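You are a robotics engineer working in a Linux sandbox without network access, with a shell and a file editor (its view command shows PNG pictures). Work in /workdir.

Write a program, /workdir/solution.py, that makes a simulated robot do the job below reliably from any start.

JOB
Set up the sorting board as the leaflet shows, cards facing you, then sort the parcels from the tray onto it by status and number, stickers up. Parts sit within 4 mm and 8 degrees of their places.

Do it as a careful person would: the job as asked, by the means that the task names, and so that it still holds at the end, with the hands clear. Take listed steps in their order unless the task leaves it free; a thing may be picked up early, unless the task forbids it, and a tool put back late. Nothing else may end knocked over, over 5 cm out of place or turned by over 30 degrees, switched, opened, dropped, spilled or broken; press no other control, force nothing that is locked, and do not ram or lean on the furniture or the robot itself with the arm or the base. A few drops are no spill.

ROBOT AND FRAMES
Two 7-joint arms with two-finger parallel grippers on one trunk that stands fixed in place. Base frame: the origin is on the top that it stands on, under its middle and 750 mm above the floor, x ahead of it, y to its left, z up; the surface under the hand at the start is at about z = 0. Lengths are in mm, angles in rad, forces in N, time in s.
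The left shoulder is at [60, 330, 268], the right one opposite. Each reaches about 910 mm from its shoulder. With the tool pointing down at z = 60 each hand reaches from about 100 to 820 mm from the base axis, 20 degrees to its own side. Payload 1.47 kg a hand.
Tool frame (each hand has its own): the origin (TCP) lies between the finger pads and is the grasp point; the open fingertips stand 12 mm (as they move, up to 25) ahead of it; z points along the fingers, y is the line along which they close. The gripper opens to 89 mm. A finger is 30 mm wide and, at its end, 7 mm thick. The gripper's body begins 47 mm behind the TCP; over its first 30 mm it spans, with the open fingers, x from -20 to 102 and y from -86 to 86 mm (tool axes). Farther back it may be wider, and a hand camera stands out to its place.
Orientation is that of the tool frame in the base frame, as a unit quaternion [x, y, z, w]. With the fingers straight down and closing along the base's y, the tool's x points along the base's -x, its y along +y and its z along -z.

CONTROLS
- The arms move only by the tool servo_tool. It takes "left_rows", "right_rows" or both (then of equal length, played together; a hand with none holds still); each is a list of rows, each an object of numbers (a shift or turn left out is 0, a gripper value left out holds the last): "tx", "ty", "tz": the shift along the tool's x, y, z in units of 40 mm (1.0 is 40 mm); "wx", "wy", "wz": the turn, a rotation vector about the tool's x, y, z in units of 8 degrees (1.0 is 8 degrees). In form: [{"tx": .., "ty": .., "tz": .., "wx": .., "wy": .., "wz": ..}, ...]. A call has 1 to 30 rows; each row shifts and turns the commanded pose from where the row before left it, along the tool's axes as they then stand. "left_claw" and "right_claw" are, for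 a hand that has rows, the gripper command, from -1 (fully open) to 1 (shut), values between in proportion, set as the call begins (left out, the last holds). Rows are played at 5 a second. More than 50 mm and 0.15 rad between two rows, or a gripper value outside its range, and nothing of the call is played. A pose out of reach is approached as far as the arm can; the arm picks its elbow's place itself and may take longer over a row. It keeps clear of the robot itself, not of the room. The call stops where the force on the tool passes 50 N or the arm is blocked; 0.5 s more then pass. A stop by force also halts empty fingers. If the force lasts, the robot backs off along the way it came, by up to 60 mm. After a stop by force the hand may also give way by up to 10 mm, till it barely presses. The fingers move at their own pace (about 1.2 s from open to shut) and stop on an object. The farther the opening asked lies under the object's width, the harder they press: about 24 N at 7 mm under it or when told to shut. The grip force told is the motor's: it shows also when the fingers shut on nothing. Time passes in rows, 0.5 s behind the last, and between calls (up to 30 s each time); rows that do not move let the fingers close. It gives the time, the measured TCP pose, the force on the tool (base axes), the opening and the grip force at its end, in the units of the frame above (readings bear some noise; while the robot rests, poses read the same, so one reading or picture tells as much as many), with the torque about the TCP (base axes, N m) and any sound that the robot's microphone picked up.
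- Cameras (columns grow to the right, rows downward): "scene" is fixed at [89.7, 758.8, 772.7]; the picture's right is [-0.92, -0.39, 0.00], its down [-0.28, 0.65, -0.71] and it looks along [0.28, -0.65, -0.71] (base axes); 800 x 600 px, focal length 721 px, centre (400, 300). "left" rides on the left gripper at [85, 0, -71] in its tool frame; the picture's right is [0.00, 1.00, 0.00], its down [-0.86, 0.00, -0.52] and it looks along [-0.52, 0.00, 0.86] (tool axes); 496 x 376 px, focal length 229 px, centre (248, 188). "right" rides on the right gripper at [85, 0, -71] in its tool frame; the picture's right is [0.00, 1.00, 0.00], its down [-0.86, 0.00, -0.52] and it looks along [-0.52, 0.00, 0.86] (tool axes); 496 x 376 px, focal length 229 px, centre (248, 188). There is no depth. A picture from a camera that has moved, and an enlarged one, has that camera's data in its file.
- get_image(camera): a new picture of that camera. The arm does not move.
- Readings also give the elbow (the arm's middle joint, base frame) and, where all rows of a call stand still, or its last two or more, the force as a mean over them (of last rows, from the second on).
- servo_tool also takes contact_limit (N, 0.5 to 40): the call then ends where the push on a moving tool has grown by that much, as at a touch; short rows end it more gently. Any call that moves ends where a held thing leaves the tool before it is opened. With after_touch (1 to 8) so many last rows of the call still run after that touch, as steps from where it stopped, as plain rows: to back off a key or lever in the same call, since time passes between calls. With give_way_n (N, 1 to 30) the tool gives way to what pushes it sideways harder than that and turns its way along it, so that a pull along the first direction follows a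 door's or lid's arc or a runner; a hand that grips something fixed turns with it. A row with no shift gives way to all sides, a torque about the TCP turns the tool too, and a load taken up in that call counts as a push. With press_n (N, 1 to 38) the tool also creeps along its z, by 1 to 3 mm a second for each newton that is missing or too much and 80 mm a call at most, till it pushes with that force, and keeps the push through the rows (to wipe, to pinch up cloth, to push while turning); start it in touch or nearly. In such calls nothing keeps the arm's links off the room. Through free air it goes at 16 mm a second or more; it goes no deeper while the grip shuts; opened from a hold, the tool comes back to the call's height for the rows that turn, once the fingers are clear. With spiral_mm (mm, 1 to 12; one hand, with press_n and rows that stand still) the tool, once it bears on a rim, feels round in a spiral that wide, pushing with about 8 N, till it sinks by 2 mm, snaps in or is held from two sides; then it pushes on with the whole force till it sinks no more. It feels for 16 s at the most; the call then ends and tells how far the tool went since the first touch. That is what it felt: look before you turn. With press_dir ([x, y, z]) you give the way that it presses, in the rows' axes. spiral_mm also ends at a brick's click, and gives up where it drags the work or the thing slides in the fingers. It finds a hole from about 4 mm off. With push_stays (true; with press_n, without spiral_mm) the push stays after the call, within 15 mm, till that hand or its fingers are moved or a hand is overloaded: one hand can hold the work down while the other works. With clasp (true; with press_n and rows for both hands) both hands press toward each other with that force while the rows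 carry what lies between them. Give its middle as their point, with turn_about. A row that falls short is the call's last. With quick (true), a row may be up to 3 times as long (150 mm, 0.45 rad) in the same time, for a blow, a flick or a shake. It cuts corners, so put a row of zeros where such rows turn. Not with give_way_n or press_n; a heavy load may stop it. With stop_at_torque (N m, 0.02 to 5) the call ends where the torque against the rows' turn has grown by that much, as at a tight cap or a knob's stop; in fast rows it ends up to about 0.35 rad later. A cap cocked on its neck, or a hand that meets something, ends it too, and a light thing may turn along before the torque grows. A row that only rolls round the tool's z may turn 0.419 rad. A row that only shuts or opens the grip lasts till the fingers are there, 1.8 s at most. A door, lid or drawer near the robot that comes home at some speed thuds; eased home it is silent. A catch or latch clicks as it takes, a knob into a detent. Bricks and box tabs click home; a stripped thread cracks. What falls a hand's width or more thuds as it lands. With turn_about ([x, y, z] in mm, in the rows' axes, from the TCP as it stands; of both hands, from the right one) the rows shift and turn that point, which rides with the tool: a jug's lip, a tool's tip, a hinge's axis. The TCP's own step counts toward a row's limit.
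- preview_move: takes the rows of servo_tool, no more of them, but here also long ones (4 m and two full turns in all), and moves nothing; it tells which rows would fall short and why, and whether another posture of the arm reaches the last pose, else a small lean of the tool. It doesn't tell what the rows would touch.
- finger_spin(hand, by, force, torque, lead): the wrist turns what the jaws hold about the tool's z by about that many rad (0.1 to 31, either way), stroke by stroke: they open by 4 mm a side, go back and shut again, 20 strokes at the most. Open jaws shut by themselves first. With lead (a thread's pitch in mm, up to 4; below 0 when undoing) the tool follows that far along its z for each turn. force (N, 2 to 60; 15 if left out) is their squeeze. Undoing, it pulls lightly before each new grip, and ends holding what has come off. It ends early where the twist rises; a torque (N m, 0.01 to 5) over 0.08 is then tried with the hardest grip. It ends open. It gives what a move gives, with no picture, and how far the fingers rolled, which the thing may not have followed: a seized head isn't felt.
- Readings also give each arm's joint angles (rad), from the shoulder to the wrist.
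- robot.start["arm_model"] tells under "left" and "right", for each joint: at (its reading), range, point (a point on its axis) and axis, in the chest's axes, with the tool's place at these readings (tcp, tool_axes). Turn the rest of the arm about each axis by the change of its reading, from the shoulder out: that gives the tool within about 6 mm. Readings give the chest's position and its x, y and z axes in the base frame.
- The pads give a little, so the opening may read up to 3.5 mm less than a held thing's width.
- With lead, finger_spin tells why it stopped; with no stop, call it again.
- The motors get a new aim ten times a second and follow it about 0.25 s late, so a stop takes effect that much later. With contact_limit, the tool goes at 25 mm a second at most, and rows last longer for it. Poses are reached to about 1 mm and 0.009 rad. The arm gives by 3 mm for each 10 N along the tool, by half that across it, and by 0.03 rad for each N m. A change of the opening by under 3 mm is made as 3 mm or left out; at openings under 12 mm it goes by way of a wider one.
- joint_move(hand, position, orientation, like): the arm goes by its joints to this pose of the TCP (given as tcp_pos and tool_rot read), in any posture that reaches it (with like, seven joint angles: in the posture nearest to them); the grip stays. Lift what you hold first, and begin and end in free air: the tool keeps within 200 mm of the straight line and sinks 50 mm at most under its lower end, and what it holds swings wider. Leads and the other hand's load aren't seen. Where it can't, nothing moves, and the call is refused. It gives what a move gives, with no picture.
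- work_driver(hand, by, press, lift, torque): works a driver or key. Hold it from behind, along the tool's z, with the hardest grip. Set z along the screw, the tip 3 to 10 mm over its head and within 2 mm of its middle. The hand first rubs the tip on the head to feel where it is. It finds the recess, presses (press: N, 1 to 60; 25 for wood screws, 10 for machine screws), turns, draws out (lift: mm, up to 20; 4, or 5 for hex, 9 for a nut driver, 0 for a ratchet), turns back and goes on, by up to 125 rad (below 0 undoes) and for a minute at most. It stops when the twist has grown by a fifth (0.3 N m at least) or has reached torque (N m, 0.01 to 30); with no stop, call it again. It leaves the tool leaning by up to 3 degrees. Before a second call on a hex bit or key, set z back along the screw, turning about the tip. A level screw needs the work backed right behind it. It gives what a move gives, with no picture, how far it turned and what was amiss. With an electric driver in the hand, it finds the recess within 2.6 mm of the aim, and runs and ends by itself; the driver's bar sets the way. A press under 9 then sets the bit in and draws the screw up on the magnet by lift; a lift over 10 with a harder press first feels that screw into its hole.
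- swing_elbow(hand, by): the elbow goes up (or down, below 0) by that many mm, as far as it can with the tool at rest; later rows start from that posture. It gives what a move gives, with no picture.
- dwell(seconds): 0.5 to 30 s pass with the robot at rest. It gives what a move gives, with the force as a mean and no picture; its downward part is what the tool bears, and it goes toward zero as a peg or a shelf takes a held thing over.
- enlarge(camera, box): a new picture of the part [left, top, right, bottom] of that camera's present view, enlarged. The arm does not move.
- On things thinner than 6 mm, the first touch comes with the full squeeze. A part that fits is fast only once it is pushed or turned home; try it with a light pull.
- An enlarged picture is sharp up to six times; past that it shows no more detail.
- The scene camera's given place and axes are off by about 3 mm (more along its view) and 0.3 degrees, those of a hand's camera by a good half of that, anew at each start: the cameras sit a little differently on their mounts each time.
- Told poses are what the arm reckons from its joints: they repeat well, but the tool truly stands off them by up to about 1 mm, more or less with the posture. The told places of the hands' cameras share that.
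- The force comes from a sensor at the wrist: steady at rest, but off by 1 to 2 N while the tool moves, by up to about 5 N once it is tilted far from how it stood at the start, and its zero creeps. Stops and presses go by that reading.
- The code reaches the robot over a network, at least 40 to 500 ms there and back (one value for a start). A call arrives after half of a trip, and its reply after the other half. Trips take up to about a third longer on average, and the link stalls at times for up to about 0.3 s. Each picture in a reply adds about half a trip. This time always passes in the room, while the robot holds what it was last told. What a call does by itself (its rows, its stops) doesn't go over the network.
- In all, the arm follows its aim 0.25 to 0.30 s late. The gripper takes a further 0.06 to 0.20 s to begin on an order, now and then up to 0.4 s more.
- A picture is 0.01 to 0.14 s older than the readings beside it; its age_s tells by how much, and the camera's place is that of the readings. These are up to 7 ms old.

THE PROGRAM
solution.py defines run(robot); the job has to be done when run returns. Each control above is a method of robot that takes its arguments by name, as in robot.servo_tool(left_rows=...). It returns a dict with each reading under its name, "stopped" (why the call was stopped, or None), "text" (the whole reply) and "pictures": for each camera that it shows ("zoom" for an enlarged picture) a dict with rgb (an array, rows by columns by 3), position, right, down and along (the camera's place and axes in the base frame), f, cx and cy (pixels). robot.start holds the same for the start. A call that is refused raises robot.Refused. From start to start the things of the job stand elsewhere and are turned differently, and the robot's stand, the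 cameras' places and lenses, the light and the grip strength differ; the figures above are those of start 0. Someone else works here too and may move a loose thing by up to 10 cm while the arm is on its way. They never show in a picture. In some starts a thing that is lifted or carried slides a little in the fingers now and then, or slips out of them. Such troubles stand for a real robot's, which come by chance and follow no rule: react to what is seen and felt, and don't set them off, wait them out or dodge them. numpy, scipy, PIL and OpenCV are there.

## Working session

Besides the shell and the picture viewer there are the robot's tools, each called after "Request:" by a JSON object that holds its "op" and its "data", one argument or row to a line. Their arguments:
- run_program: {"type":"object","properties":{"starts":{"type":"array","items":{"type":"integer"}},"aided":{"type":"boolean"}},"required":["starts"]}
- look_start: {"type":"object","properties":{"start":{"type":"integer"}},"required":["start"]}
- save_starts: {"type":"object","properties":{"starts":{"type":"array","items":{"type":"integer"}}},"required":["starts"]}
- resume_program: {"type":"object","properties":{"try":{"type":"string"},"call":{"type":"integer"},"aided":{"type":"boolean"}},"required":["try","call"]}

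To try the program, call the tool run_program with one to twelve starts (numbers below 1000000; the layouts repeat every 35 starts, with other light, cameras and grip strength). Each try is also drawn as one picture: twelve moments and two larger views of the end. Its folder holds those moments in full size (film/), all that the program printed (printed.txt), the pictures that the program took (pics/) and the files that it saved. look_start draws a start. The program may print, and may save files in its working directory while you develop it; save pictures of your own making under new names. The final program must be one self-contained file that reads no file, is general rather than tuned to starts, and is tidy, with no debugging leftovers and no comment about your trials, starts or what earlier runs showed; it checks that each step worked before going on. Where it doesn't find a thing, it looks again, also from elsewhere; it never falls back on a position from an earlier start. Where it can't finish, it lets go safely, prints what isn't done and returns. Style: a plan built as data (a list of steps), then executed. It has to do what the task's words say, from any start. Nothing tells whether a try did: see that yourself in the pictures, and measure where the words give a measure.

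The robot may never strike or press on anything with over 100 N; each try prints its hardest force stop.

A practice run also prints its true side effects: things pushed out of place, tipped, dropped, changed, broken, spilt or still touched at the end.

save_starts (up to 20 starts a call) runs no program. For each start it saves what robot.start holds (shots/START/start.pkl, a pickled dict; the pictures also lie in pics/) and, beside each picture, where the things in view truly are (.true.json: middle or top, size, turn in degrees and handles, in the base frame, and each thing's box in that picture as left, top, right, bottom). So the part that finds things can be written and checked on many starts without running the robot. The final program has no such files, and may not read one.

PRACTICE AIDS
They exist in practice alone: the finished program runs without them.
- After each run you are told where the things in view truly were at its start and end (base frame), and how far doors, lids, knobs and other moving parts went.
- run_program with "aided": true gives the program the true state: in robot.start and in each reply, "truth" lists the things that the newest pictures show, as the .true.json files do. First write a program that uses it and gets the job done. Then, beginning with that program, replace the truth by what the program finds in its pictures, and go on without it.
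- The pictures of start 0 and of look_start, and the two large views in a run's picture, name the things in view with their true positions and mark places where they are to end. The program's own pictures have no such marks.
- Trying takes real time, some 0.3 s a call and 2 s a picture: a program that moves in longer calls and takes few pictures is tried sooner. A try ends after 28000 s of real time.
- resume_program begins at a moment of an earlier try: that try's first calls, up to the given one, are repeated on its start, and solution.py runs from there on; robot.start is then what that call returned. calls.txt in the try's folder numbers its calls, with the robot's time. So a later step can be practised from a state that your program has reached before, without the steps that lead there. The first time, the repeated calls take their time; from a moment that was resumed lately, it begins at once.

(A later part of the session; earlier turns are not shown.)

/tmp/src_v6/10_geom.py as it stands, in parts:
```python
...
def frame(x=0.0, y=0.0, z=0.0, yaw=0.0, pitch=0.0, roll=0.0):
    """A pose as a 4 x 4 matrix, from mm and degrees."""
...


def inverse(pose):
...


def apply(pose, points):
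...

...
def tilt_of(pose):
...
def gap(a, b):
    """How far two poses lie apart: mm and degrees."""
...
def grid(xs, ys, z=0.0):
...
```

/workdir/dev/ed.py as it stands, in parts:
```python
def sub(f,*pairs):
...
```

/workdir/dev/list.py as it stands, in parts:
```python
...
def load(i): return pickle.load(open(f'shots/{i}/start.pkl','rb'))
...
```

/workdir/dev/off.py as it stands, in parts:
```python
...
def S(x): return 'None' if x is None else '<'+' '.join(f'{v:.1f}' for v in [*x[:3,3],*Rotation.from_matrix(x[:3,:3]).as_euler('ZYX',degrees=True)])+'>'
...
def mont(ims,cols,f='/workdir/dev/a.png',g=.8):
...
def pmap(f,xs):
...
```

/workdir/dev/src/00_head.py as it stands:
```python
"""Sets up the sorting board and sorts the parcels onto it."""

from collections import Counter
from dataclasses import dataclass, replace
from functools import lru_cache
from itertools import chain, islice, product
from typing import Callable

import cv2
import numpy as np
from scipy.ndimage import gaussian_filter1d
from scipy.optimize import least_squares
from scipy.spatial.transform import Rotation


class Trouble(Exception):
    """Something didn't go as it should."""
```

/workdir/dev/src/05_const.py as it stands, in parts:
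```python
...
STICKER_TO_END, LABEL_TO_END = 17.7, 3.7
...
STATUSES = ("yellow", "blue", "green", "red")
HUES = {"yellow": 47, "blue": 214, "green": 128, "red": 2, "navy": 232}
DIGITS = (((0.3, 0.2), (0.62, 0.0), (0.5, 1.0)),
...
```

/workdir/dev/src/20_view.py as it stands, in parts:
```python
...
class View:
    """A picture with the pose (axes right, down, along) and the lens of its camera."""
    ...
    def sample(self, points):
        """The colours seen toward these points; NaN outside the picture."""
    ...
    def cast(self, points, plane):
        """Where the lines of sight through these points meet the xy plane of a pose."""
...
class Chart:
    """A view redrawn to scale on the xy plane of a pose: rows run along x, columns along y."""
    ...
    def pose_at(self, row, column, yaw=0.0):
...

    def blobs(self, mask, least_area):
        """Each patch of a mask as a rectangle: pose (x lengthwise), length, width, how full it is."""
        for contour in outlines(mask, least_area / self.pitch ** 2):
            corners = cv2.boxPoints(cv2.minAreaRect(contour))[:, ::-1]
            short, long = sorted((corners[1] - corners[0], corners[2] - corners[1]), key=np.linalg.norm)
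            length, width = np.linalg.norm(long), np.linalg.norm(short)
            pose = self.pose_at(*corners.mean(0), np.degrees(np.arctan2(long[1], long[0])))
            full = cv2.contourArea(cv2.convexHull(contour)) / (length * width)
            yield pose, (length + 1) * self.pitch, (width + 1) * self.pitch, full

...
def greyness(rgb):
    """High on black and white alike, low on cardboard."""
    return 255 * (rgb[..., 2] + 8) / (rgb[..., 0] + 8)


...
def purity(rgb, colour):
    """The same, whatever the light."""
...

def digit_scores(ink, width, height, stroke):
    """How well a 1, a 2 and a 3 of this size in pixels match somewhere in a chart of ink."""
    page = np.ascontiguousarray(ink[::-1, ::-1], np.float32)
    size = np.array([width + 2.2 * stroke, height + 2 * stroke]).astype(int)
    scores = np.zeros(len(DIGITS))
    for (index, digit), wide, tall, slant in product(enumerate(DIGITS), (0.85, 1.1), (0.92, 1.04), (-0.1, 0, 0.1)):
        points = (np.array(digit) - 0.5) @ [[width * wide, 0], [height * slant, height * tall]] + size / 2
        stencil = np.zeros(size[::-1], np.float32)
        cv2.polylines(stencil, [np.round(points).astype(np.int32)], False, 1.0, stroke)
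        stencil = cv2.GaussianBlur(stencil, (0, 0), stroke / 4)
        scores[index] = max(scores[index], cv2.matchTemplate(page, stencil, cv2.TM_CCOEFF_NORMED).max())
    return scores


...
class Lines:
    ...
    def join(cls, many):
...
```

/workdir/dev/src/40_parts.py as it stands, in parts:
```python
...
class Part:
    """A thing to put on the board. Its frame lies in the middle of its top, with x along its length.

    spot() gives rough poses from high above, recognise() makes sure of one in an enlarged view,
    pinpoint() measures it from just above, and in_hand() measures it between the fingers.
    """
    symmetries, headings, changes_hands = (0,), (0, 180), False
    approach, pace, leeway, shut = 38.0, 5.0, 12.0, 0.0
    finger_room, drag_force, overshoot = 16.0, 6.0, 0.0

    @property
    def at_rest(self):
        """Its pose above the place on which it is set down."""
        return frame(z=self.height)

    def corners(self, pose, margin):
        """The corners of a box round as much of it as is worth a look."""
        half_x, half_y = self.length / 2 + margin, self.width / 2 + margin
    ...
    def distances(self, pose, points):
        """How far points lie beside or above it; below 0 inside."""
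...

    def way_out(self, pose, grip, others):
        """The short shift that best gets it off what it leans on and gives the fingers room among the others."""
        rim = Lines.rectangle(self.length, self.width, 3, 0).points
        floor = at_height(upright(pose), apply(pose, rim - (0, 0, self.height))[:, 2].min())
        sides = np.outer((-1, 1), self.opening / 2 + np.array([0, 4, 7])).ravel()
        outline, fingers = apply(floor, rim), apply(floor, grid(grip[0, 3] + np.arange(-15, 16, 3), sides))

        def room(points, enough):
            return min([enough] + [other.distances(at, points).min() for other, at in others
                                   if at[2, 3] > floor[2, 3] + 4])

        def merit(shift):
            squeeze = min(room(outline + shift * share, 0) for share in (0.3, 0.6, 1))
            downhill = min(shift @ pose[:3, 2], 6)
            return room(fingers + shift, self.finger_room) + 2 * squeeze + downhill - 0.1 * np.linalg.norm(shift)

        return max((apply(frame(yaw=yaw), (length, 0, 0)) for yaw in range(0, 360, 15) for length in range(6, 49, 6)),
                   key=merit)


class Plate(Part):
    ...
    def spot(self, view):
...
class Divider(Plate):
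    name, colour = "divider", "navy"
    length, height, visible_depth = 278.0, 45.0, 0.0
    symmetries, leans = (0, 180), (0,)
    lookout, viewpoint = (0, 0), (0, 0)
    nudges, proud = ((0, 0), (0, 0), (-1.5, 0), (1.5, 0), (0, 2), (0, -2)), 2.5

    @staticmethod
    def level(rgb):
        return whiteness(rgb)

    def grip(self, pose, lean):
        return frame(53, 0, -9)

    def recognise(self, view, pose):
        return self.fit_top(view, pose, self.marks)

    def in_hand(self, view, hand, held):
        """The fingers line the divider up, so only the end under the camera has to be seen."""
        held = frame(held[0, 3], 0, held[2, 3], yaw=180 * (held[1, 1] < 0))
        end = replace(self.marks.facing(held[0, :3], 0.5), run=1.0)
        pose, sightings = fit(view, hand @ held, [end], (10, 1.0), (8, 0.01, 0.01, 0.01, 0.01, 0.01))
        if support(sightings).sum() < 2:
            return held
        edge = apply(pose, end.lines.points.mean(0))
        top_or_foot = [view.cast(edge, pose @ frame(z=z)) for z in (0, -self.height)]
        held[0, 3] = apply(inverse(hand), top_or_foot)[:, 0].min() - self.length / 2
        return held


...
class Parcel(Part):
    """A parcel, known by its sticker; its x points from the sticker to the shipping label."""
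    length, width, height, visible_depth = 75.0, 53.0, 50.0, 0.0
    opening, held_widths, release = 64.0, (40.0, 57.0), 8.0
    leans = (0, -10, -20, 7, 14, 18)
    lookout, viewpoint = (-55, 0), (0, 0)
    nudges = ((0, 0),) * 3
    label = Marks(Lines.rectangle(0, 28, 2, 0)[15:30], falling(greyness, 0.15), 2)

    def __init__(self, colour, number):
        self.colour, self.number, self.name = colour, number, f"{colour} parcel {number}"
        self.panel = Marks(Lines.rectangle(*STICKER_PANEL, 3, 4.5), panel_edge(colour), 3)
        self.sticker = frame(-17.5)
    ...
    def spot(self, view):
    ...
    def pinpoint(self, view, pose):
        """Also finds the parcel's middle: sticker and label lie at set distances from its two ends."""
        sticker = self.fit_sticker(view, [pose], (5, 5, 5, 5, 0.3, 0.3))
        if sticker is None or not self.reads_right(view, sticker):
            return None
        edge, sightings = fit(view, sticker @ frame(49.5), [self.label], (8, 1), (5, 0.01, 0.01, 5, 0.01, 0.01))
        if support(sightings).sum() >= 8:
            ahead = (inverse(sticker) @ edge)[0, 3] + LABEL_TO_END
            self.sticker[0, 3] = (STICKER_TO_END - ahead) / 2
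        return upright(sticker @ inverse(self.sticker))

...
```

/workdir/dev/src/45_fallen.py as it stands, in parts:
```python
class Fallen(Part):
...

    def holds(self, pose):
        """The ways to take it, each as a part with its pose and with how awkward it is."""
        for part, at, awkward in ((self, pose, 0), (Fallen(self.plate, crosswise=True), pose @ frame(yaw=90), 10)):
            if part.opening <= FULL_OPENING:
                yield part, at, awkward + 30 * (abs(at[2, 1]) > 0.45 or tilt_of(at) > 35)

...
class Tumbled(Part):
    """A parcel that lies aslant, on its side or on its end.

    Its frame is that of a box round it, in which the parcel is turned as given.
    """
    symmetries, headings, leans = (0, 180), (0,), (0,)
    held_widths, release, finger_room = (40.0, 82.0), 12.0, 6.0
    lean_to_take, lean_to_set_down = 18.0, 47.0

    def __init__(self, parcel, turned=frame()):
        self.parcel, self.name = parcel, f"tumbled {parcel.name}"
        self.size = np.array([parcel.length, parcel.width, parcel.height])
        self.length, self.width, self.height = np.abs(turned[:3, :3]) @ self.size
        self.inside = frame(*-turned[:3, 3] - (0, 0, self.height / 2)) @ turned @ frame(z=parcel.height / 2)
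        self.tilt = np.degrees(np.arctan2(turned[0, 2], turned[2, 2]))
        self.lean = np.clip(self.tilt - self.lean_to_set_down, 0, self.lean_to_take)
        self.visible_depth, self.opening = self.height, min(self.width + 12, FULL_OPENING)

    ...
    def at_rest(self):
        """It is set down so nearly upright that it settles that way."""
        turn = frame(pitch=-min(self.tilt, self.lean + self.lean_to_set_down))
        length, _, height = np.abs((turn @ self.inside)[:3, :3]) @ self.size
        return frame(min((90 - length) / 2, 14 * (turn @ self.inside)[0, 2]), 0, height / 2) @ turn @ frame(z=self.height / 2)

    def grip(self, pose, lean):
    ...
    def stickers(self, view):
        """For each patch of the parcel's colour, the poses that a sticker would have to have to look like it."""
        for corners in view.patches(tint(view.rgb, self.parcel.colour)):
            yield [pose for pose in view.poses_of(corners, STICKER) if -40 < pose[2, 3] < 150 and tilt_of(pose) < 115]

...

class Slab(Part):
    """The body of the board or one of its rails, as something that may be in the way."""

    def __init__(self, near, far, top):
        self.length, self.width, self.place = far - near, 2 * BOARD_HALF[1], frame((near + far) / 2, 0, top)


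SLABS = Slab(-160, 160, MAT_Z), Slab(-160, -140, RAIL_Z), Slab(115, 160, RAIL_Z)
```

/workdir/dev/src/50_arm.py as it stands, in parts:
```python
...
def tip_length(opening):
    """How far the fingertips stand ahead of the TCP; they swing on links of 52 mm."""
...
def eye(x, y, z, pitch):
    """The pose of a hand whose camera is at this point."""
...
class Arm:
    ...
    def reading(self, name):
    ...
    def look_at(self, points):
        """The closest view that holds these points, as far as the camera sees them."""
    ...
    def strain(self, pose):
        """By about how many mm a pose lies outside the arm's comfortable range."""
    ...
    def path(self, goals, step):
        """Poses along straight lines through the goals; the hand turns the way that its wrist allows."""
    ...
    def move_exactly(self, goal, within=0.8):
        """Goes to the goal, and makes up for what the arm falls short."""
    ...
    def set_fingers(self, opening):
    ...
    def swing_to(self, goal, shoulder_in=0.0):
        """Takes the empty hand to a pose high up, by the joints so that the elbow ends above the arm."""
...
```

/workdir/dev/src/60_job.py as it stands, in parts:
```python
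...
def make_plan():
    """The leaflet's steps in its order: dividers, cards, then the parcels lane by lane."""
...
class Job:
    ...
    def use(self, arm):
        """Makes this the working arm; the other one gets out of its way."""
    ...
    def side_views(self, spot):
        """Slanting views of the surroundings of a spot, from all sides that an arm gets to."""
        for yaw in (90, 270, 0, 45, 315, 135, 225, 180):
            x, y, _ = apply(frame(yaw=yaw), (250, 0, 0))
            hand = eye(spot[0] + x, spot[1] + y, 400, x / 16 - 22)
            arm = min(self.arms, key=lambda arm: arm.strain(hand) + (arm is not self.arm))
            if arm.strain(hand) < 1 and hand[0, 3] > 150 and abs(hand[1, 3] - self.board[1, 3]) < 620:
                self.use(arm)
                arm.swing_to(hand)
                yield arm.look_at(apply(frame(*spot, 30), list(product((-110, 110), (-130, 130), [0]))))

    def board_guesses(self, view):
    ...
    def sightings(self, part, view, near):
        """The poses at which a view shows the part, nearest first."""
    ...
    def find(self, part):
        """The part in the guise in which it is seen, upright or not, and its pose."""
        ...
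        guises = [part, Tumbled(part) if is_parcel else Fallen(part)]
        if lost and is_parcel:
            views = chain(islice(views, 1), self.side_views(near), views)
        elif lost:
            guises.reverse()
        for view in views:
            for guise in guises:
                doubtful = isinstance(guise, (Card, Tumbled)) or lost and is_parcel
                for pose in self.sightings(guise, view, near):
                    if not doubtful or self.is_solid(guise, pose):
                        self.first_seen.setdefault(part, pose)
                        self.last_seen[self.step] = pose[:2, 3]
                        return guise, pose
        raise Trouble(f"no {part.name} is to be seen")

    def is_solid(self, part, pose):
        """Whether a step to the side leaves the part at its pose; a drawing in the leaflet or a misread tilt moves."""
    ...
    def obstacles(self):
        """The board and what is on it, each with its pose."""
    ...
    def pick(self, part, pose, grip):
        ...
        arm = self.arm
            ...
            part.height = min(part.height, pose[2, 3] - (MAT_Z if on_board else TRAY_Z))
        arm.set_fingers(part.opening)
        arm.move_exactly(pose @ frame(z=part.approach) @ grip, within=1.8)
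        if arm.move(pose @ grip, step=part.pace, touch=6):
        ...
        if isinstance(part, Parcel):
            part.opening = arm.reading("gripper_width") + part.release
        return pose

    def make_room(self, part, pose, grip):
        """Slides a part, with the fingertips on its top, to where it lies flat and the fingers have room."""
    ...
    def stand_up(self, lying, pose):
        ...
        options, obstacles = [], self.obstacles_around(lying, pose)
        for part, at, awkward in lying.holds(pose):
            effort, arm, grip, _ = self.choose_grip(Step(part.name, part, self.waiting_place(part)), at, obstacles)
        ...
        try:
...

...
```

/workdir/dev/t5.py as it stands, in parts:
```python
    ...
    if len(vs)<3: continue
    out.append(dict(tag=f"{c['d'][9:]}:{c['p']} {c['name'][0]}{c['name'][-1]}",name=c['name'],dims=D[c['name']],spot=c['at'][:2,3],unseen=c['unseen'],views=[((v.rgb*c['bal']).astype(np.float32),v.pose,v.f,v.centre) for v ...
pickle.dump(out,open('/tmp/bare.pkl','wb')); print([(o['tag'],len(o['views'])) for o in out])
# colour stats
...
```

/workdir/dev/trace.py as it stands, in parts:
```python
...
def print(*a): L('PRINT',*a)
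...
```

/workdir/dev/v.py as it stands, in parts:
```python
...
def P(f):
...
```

```bash
cd /workdir/dev; cat > t6.py <<'E'
from off import *
HUES['cardboard']=37
def search(views,spot,sizes):
    stencils=[]
    for (l,w),yaw in product(sizes,range(0,180,6)):
        x,y,_=np.moveaxis(apply(frame(yaw=-yaw),grid(*2*[np.arange(-50,51,2)])),-1,0)
        out=np.maximum(np.abs(x)-l/2,np.abs(y)-w/2)+1
        rim,inside=np.exp(-(out/1.5)**2),(out<-4)*1.0
        stencils.append(((l,w),yaw,(rim/rim.sum()-0.5*inside/inside.sum()).astype(np.float32),(inside/inside.sum()).astype(np.float32)))
    found=[]
    for z in range(33,106,3):
        charts=[Chart(v,frame(*spot,z),150,170,2.0) for v in views]
        E=[];C=[]
        for c in charts:
            lv=np.log(c.rgb+12)
            E.append(np.minimum(np.linalg.norm(np.concatenate(np.gradient(lv,axis=(0,1)),-1),axis=-1)/0.25,1)*cv2.erode(c.seen.astype(np.uint8),None))
            C.append(purity(c.rgb,'cardboard')>0.2)
        seen=np.maximum(sum(c.seen*1.0 for c in charts),2.5)
        E=(sum(E)/seen).astype(np.float32); C=(sum(C)/seen).astype(np.float32)
        for size,yaw,rim,inside in stencils:
            _,s,_,(col,row)=cv2.minMaxLoc(cv2.filter2D(E,-1,rim)*cv2.filter2D(C,-1,inside)**3)
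            found.append((s,size,charts[0].pose_at(row,col,yaw)))
    found.sort(key=lambda f:-f[0]); best=[]
    for f in found:
        if all(gap(f[2],b[2])[0]>45 for b in best): best.append(f)
        if len(best)==3: break
    return best
def one(o):
    views=[View(*v) for v in o['views']]; l,w,h=o['dims']; h-=1; t=time.process_time()
    best=search(views,o['spot'],[(l,h),(l,w),(w,h)])
    print(o['tag'],len(views),round(time.process_time()-t,1),*[f'{b[0]:.2f} {b[1][0]:.0f}x{b[1][1]:.0f} '+' '.join(S(b[2]).split()[:4]).replace('.0','')+' |' for b in best[:2]])
    v=views[0]; plane=frame(o['spot'][0],o['spot'][1]+40,50); ch=np.ascontiguousarray(Chart(v,plane,124,124,1.0).rgb[::-1,::-1]*1.3)
    for b,colr in zip(best,((255,0,255),(0,255,0))):
        q=apply(inverse(plane),v.cast(apply(b[2],np.array([(-1,-1,0),(-1,1,0),(1,1,0),(1,-1,0)])*(*b[1],0)/2),plane))
        cv2.polylines(ch,[np.round(124-q[:,1::-1]).astype(np.int32)],True,colr,1)
    cv2.putText(ch,o['tag'],(2,14),0,.5,(255,255,0),1); return ch
cv2.setNumThreads(1)
mont(pmap(one,pickle.load(open('/tmp/bare.pkl','rb'))),6)
E
python3 t6.py
```

```text
0:149 y3 3 8.1 0.53 67x48 <236.1 193.3 57 18 | 0.45 49x48 <174.1 77.3 42 90 |
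0:266 b3 6 8.2 0.79 68x46 <343.9 361.6 54 168 | 0.53 52x46 <243.9 195.6 57 18 |
1:83 y1 7 8.6 0.84 70x43 <395.6 156.6 60 168 | 0.26 70x43 <487.6 144.6 33 96 |
1:423 b3 5 8.6 0.64 52x46 <319.8 170.9 75 84 | 0.38 68x46 <197.8 60.9 33 90 |
1:606 g2 6 9.9 0.62 76x51 <397.9 154.5 57 174 | 0.58 51x33 <361.9 238.5 57 0 |
2:248 y3 3 8.8 0.39 67x48 <135.2 71.2 57 84 | 0.38 49x48 <129.2 133.2 45 90 |
2:359 b3 3 10.1 0.74 68x46 <163.3 47.7 69 0 | 0.40 68x46 <129.3 -30.3 54 96 |
27:308 b3 3 8.2 0.74 68x46 <234.4 189.2 63 6 | 0.45 68x52 <176.4 123.2 63 90 |
27:506 g3 3 9.2 0.48 54x45 <167.6 -6.2 39 90 | 0.45 69x54 <171.6 93.8 57 90 |
3:65 y1 6 10.4 0.84 70x43 <359.7 161.4 60 0 | 0.27 70x43 <441.7 151.4 33 96 |
3:404 b2 7 7.9 0.86 75x34 <437.3 502.1 51 174 | 0.69 75x48 <431.3 318.1 48 0 |
3:576 r1 7 7.9 0.76 73x38 <370.1 210.4 57 0 | 0.66 73x38 <442.1 166.4 33 90 |
7:179 y3 3 7.6 0.63 67x49 <231.2 99.1 57 0 | 0.44 67x48 <189.2 -30.9 42 90 |
7:477 r1 9 7.7 0.67 73x49 <446.6 107.1 48 168 | 0.54 73x38 <464.6 -38.9 33 90 |
```

View /workdir/dev/a.png

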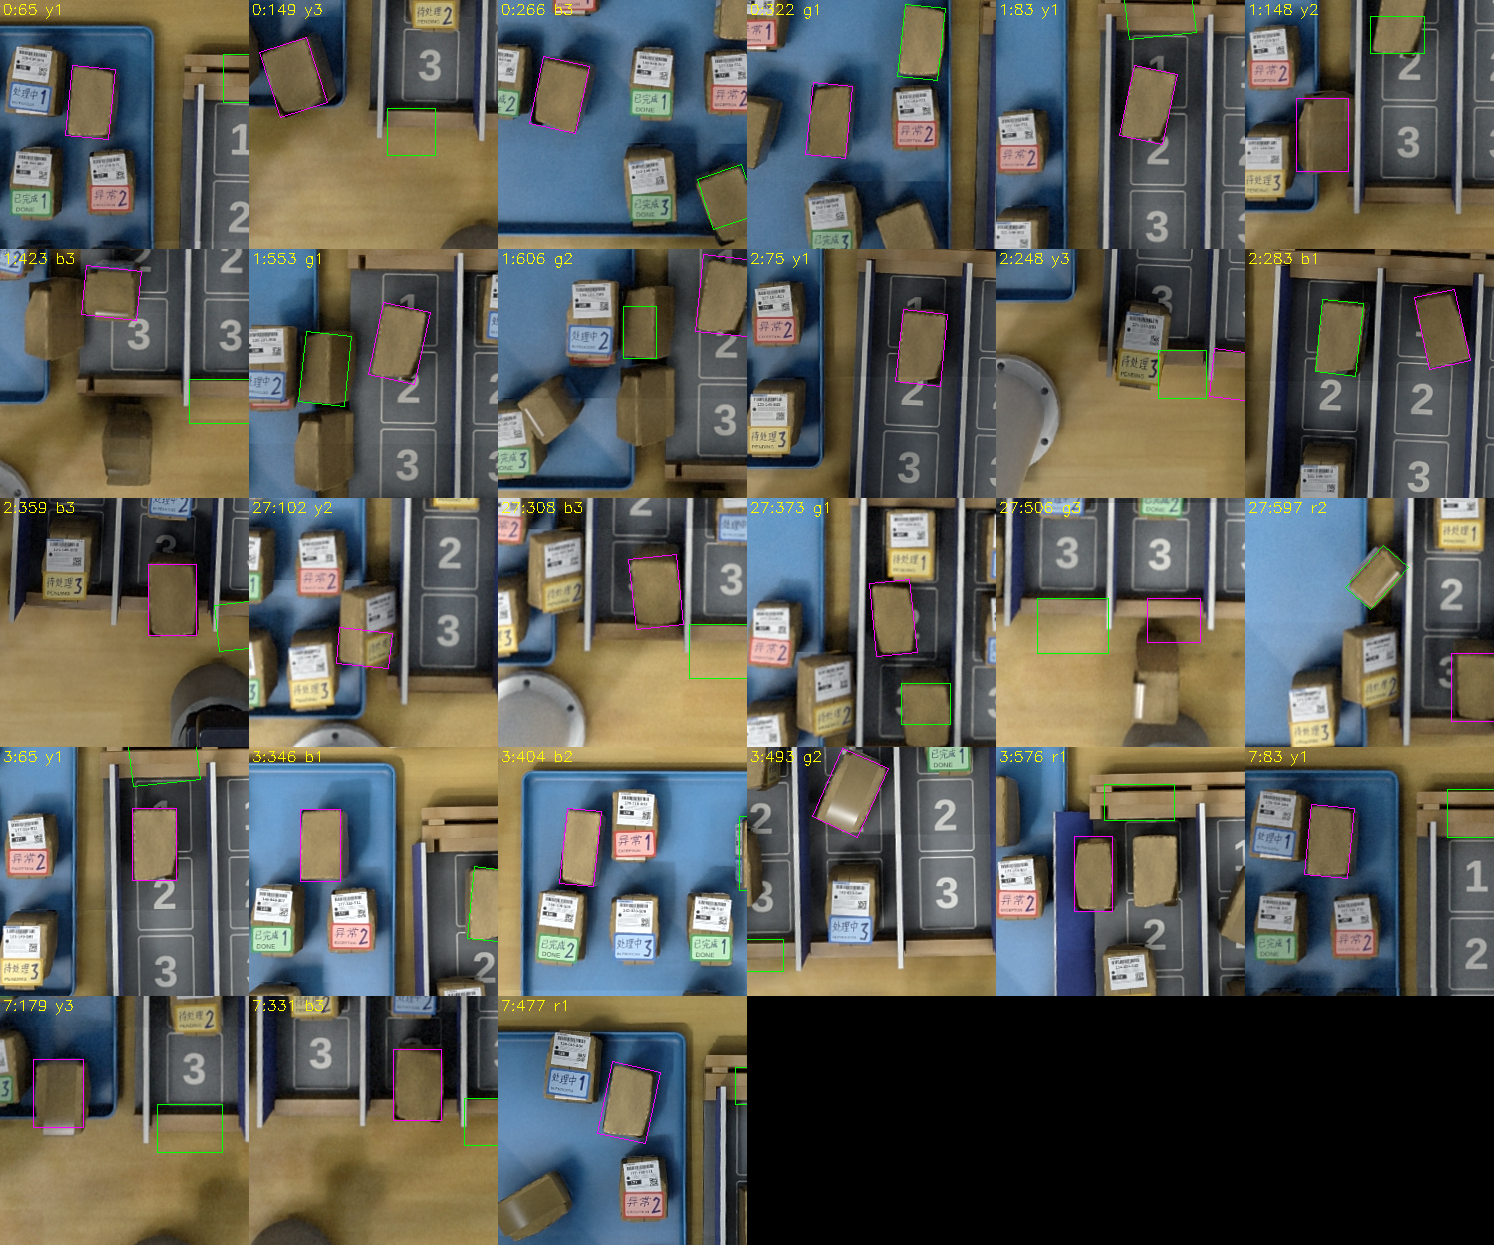

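```bash
cd /workdir/dev; python3 - <<'E'
from ed import sub
sub('05_const.py','"navy": 232}','"navy": 232, "cardboard": 37}')
sub('20_view.py','''    def blobs(self, mask, least_area):''','''    def edges(self):
        """From 0 where the colour is even to 1 at a clear edge."""
        slopes = np.concatenate(np.gradient(np.log(self.rgb + 12), axis=(0, 1)), axis=-1)
        return np.minimum(4 * np.linalg.norm(slopes, axis=-1), 1) * cv2.erode(self.seen.astype(np.uint8), None)

    def blobs(self, mask, least_area):''','''def digit_scores(''','''def is_cardboard(rgb):
    return purity(rgb, "cardboard") > 0.2


def digit_scores(''')
sub('45_fallen.py','''    def holds(self, pose):
        """The ways to take it, each''','''    def holds(self, pose, obstacles):
        """The ways to take it, each''','''    def holds(self, pose):
        """The ways to take it, by''','''    def holds(self, pose, obstacles):
        """The ways to take it, by''',
'''    def __init__(self, parcel, turned=frame()):
        self.parcel, self.name = parcel, f"tumbled {parcel.name}"
        self.size = np.array([parcel.length, parcel.width, parcel.height])
''','''    def __init__(self, parcel, turned=frame(), size=None):
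        self.parcel, self.name = parcel, f"tumbled {parcel.name}"
        self.size = np.array(size or (parcel.length, parcel.width, parcel.height))
''','held_widths, release, finger_room = (40.0, 82.0), 12.0, 6.0','held_widths, release, finger_room, least_room = (27.0, 82.0), 12.0, 8.0, 1.0',
'''        length, _, height = np.abs((turn @ self.inside)[:3, :3]) @ self.size
        return frame(min((90 - length) / 2, 14 * (turn @ self.inside)[0, 2]), 0, height / 2) @ turn @ frame(z=self.height / 2)
''','''        axes = (turn @ self.inside)[:3, :3]
        length, _, height = np.abs(axes) @ self.size
        return frame(min(45 - length / 2, 14 * axes[0, 2]), 0, height / 2) @ turn @ frame(z=self.height / 2)
''','tilt_of(pose) < 115]','tilt_of(pose) < 75]',
'''class Slab(Part):''','''class Bare(Tumbled):
    """A tumbled parcel that is known only by the plain side that is up, as these views show it."""

    def __init__(self, parcel, box, views):
        super().__init__(parcel, frame(pitch=90), box[::-1])
        self.views = views

    @staticmethod
    def maps(views, plane, half_x, half_y):
        """How many of the views, as a share, show an edge and how many show cardboard at each point of a plane."""
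        charts = [Chart(view, plane, half_x, half_y, 2.0) for view in views]
        count = np.maximum(sum(chart.seen for chart in charts), len(views) / 2).astype(np.float32)
        return [np.sum(layers, axis=0, dtype=np.float32) / count
                for layers in zip(*((chart.edges(), is_cardboard(chart.rgb)) for chart in charts))]

    def match(self, edges, cardboard, yaw, allowed):
        """How well its top at this heading matches the maps at best, and the row and column of that place."""
        x, y, _ = np.moveaxis(apply(frame(yaw=-yaw), grid(range(-50, 51, 2), range(-50, 51, 2))), -1, 0)
        beyond = np.array([x, -x, y, -y]) - np.repeat((self.length, self.width), 2)[:, None, None] / 2 + 1
        rims = np.exp(-(beyond / 1.5) ** 2) * (beyond == beyond.max(0))
        *rims, inside = (stencil / stencil.sum() for stencil in (*rims, beyond.max(0) < -4))
        clutter, plain = cv2.filter2D(edges, -1, inside) / 2, cv2.filter2D(cardboard, -1, inside) ** 3
        scores = ((cv2.filter2D(edges, -1, np.mean(rims, axis=0)) - clutter) * plain)[50:-50, 50:-50] * allowed
        row, column = np.unravel_index(scores.argmax(), scores.shape)
        sides = [(rim * edges[row + 25:row + 76, column + 25:column + 76]).sum() for rim in rims]
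        return scores[row, column] * np.sqrt(min(sides) / (np.mean(sides) + 1e-9)), row, column


class Slab(Part):''')
E
python3 - <<'E'
import sys; sys.path.insert(0,'/workdir/dev')
p='/workdir/dev/src/45_fallen.py'; s=open(p).read()
a=s.index('    @staticmethod\n    def maps'); b=s.index('\n\nclass Slab')
s=s[:a]+'''    def stencils(self, yaw):
        """Weights, on a chart of 2 mm pitch, for the four edges of its top at this heading and for its inside."""
        x, y, _ = np.moveaxis(apply(frame(yaw=-yaw), grid(range(-50, 51, 2), range(-50, 51, 2))), -1, 0)
        beyond = np.array([x, -x, y, -y]) - np.repeat((self.length, self.width), 2)[:, None, None] / 2 + 1
        rims = np.exp(-(beyond / 1.5) ** 2) * (beyond == beyond.max(0))
        return [stencil / stencil.sum() for stencil in (*rims, beyond.max(0) < -4)]

    @staticmethod
    def matches(boxes, yaws, views, plane, reach, obstacles=()):
        """For each box and heading, how well and where on a plane the views best agree on a plain top like that."""
        charts = [Chart(view, plane, reach + 50, reach + 50, 2.0) for view in views]
        count = np.maximum(sum(chart.seen for chart in charts), len(views) / 2)
        edges = (sum(chart.edges() for chart in charts) / count).astype(np.float32)
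        cardboard = (sum(is_cardboard(chart.rgb) for chart in charts) / count).astype(np.float32)
        below = apply(plane, grid(range(-reach, reach + 1, 2), range(-reach, reach + 1, 2), -22))
        free = np.all([thing.distances(at, below) > 0 for thing, at in obstacles], axis=0)
        for box, yaw in product(boxes, yaws):
            *rims, inside = box.stencils(yaw)
            outlined = cv2.filter2D(edges, -1, np.mean(rims, axis=0) - inside / 2)
            scores = (outlined * cv2.filter2D(cardboard, -1, inside) ** 3)[25:-25, 25:-25] * free
            row, column = np.unravel_index(scores.argmax(), scores.shape)
            sides = [(rim * edges[row:row + 51, column:column + 51]).sum() + 1e-3 for rim in rims]
            score = scores[row, column] * np.sqrt(min(sides) / np.mean(sides))
            yield score, box, charts[0].pose_at(row + 25, column + 25, yaw)

    @classmethod
    def search(cls, parcel, views, spot, obstacles):
        """The parcel in this guise and its pose, if the views show it near the spot."""
        length, width, height = parcel.length, parcel.width, parcel.height
        boxes = [cls(parcel, box, views)
                 for box in ((length, height, width), (length, width, height), (width, height, length))]
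        sweep = (cls.matches(boxes, range(0, 180, 6), views, frame(*spot, z), 140, obstacles) for z in range(33, 106, 3))
        score, box, pose = max(chain(*sweep), key=lambda match: match[0])
        return (box, pose) if score > 0.4 else None

    def plainness(self, pose, obstacles):
        """How much of the side toward +x is plain cardboard, as far as the views show it."""
        points = apply(pose, list(product([self.length / 2], np.linspace(-0.35, 0.35, 9) * self.width,
                                          np.linspace(-0.65, -0.2, 6) * self.height)))
        samples = [0.75] * 15
        for view in self.views:
            sight = (view.origin - pose[:3, 3]) / np.linalg.norm(view.origin - pose[:3, 3])
            rays = points[:, None] + np.arange(3, 70, 3)[:, None] * sight
            clear = np.all([thing.distances(at, rays).min(1) > 2 for thing, at in obstacles], axis=0)
            colours = view.sample(points)
            if sight @ pose[:3, 0] > 0.3:
                samples += list(is_cardboard(colours[clear & np.isfinite(colours[:, 0])]))
        return np.mean(samples)

    def holds(self, pose, obstacles):
        """The ways to take it so as to turn one of its sides up, best the one that is least plain."""
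        crosswise = Bare(self.parcel, (self.width, self.length, self.height), self.views)
        ways = [(part, pose @ frame(yaw=yaw)) for part, yaw in zip((self, crosswise) * 2, range(0, 360, 90))]
        doubts = [50 * part.plainness(at, obstacles) + abs(part.length - self.parcel.height) for part, at in ways]
        return [(*way, min(doubt - min(doubts), 24)) for way, doubt in zip(ways, doubts)]

    def pinpoint(self, view, pose):
        score, _, pose = max(self.matches([self], range(-9, 10, 3), [view], pose, 10), key=lambda match: match[0])
        return pose if score > 0.1 else None
'''+s[b:]
open(p,'w').write(s)
from ed import sub
sub('40_parts.py','    finger_room, drag_force, overshoot = 16.0, 6.0, 0.0\n','    least_room, finger_room, drag_force, overshoot = -np.inf, 16.0, 6.0, 0.0\n',
'''    def way_out(self, pose, grip, others):''','''    def is_hemmed_in(self, hand, others):
        """Whether one of the others would come under or between the fingertips of a hand at this pose."""
        sides = np.outer((-1, 1), self.opening / 2 + np.arange(-4, 9, 3)).ravel()
        tips = apply(hand, grid(range(-15, 16, 3), sides, 4 - tip_length(self.opening)))
        return any(other.distances(at, tips).min() < self.least_room for other, at in others)

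    def way_out(self, pose, grip, others):''',
'    opening, held_widths, release = 64.0, (40.0, 57.0), 8.0\n','    opening, held_widths, release, least_room = 64.0, (40.0, 57.0), 8.0, 1.0\n',
'''            self.sticker[0, 3] = (STICKER_TO_END - ahead) / 2
''','''            self.length, self.sticker[0, 3] = STICKER_TO_END + ahead, (STICKER_TO_END - ahead) / 2
''')
sub('60_job.py','''            x, y, _ = apply(frame(yaw=yaw), (250, 0, 0))
            hand = eye(spot[0] + x, spot[1] + y, 400, x / 16 - 22)
            arm = min(self.arms, key=lambda arm: arm.strain(hand) + (arm is not self.arm))
            if arm.strain(hand) < 1 and hand[0, 3] > 150 and abs(hand[1, 3] - self.board[1, 3]) < 620:
                self.use(arm)
                arm.swing_to(hand)
                yield arm.look_at(apply(frame(*spot, 30), list(product((-110, 110), (-130, 130), [0]))))
''','''            x, y, _ = apply(frame(*spot, yaw=yaw), (230, 0, 0))
            x, y = np.clip(x, 290, 620), np.clip(y, self.board[1, 3] - 620, self.board[1, 3] + 620)
            hand = eye(x, y, 400, (x - spot[0]) / 16 - 22)
            self.use(min(self.arms, key=lambda arm: arm.strain(hand) + 5 * (arm is not self.arm)))
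            self.arm.swing_to(hand)
            yield self.arm.look_at(apply(frame(*spot, 40), list(product((-130, 130), (-150, 150), [0]))))
''','(90, 270, 0, 45, 315, 135, 225, 180)','(140, 90, 30, -30, -90, -140)',
'from all sides that an arm gets to.','from all round as far as there is room.',
'''        if lost and is_parcel:
            views = chain(islice(views, 1), self.side_views(near), views)
        elif lost:
            guises.reverse()
        for view in views:
            for guise in guises:
                doubtful = isinstance(guise, (Card, Tumbled)) or lost and is_parcel
                for pose in self.sightings(guise, view, near):
                    if not doubtful or self.is_solid(guise, pose):
                        self.first_seen.setdefault(part, pose)
                        self.last_seen[self.step] = pose[:2, 3]
                        return guise, pose
        raise Trouble(f"no {part.name} is to be seen")
''','''        if lost and not is_parcel:
            guises.reverse()

        def search(views):
            for view, guise in ((view, guise) for view in views for guise in guises):
                doubtful = isinstance(guise, (Card, Tumbled)) or lost and is_parcel
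                for pose in self.sightings(guise, view, near):
                    if not doubtful or self.is_solid(guise, pose):
                        return guise, pose
            return None

        found = None
        if lost and is_parcel:
            close_by, kept = tee(chain(islice(views, 1), self.side_views(near)))
            found = search(close_by) or Bare.search(part, list(kept), near, self.obstacles())
        found = found or search(views)
        if found is None:
            raise Trouble(f"no {part.name} is to be seen")
        self.first_seen.setdefault(part, found[1])
        self.last_seen[self.step] = found[1][:2, 3]
        return found
''','lying.holds(pose)','lying.holds(pose, obstacles)',
'''        arm.set_fingers(part.opening)
        arm.move_exactly(''','''        if part.is_hemmed_in(pose @ grip, self.obstacles()):
            self.make_room(part, pose, grip)
            raise Trouble(f"the {part.name} lay where it couldn't be gripped")
        arm.set_fingers(part.opening)
        arm.move_exactly(''',
'''            part.opening = arm.reading("gripper_width") + part.release
''','''            part.width = min(part.width, arm.reading("gripper_width"))
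            part.opening = part.width + part.release
''')
sub('40_parts.py','75.0, 53.0, 50.0, 0.0','75.0, 55.0, 50.0, 0.0')
sub('00_head.py','islice, product','islice, product, tee')
E
cd /workdir/dev; python3 - <<'E'
s=open('t5.py').read().replace("unseen=c['unseen'],","unseen=c['unseen'],board=c['board'],"); open('t5.py','w').write(s)
E
python3 t5.py >/dev/null; cat > t6.py <<'E'
from off import *
def one(o):
    views=[View(*v) for v in o['views']]; P=Parcel(o['name'].split()[0],int(o['name'][-1])); P.length,P.width,P.height=l,w,h=o['dims']; t=time.process_time()
    obs=[(s,o['board']@s.place) for s in SLABS]+[(s.part,o['board']@s.place@s.part.at_rest) for s in make_plan()[:5]]
    boxes=[Bare(P,b,views) for b in ((l,h,w),(l,w,h),(w,h,l))]
    found=sorted(chain(*(Bare.matches(boxes,range(0,180,6),views,frame(*o['spot'],z),140,obs) for z in range(33,106,3))),key=lambda m:-m[0])
    best=[found[0],next(f for f in found if gap(f[2],found[0][2])[0]>45)]
    obs+=[(s.part,seen) for s in make_plan()[9:] for seen in s.part.spot(views[0])]
    H=best[0][1].holds(best[0][2],obs); part,at,_=min(H,key=lambda x:x[2])
    print(o['tag'],len(views),round(time.process_time()-t),*[f'{b[0]:.2f} {b[1].length:.0f}x{b[1].width:.0f} z{b[2][2,3]:.0f} |' for b in best],[round(x[2]) for x in H],flush=True)
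    v=views[0]; plane=frame(o['spot'][0],o['spot'][1]+40,50); ch=np.ascontiguousarray(Chart(v,plane,124,124,1.25).rgb[::-1,::-1]*1.3)
    px=lambda q: np.round((124-apply(inverse(plane),v.cast(q,plane))[:,1::-1])/1.25).astype(np.int32)
    b=best[0]; cv2.polylines(ch,[px(apply(b[2],np.array([(-1,-1,0),(-1,1,0),(1,1,0),(1,-1,0)])*(b[1].length,b[1].width,0)/2)),px(apply(at,[(0,0,0),(45,0,0)]))],True,(255,0,255),1)
    cv2.putText(ch,o['tag'],(2,14),0,.5,(255,255,0),1); return ch
cv2.setNumThreads(1)
mont(pmap(one,pickle.load(open('/tmp/bare.pkl','rb'))),7)
E
OMP_NUM_THREADS=1 python3 t6.py
```

```text
0:149 y3 3 16 0.65 67x49 z63 | 0.33 49x49 z33 | [0, 10, 24, 1]
0:65 y1 7 18 0.82 70x44 z51 | 0.34 50x44 z90 | [24, 0, 24, 0]
0:266 b3 6 16 0.74 68x47 z54 | 0.39 52x47 z54 | [24, 9, 24, 0]
0:322 g1 6 17 0.80 72x41 z51 | 0.74 72x41 z54 | [24, 0, 24, 24]
1:83 y1 7 15 0.81 70x44 z60 | 0.08 70x44 z90 | [24, 0, 24, 24]
1:148 y2 6 16 0.64 74x53 z45 | 0.42 53x37 z57 | [24, 0, 24, 7]
1:423 b3 5 14 0.59 52x47 z75 | 0.34 52x47 z33 | [24, 24, 24, 0]
1:553 g1 7 14 0.68 72x41 z60 | 0.48 72x41 z33 | [24, 0, 24, 24]
1:606 g2 6 17 0.60 76x51 z57 | 0.51 76x34 z51 | [24, 0, 24, 24]
2:75 y1 6 15 0.78 70x44 z63 | 0.14 50x44 z99 | [24, 0, 24, 24]
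2:248 y3 3 15 0.34 67x49 z45 | 0.31 49x49 z87 | [22, 12, 0, 4]
2:283 b1 6 14 0.79 71x41 z63 | 0.77 71x41 z63 | [24, 24, 24, 0]
2:359 b3 3 14 0.72 68x47 z69 | 0.31 68x52 z39 | [23, 24, 24, 0]
27:102 y2 6 15 0.46 53x37 z45 | 0.25 53x37 z33 | [24, 11, 24, 0]
27:308 b3 3 14 0.68 68x47 z57 | 0.32 68x52 z63 | [24, 5, 24, 0]
27:373 g1 3 13 0.79 72x41 z57 | 0.46 47x41 z42 | [24, 24, 24, 0]
27:506 g3 3 15 0.40 54x46 z63 | 0.32 69x54 z63 | [24, 24, 24, 0]
27:597 r2 4 14 0.70 66x52 z57 | 0.61 53x32 z81 | [23, 10, 14, 0]
3:65 y1 6 15 0.81 70x44 z60 | 0.11 70x44 z90 | [24, 24, 24, 0]
3:346 b1 7 15 0.84 71x41 z54 | 0.74 71x41 z60 | [24, 0, 24, 24]
3:404 b2 7 14 0.86 75x35 z51 | 0.66 75x48 z48 | [24, 0, 24, 8]
3:493 g2 6 15 0.61 76x51 z45 | 0.17 51x34 z81 | [24, 12, 24, 0]
3:576 r1 7 16 0.71 73x39 z57 | 0.59 73x49 z57 | [24, 0, 24, 24]
7:83 y1 8 20 0.82 70x44 z51 | 0.38 50x44 z33 | [24, 0, 24, 15]
7:179 y3 3 18 0.54 67x49 z57 | 0.32 67x49 z57 | [0, 16, 24, 21]
7:331 b3 3 16 0.72 68x47 z69 | 0.31 68x47 z105 | [17, 24, 24, 0]
7:477 r1 9 16 0.66 73x49 z48 | 0.35 49x39 z36 | [24, 0, 24, 6]
```

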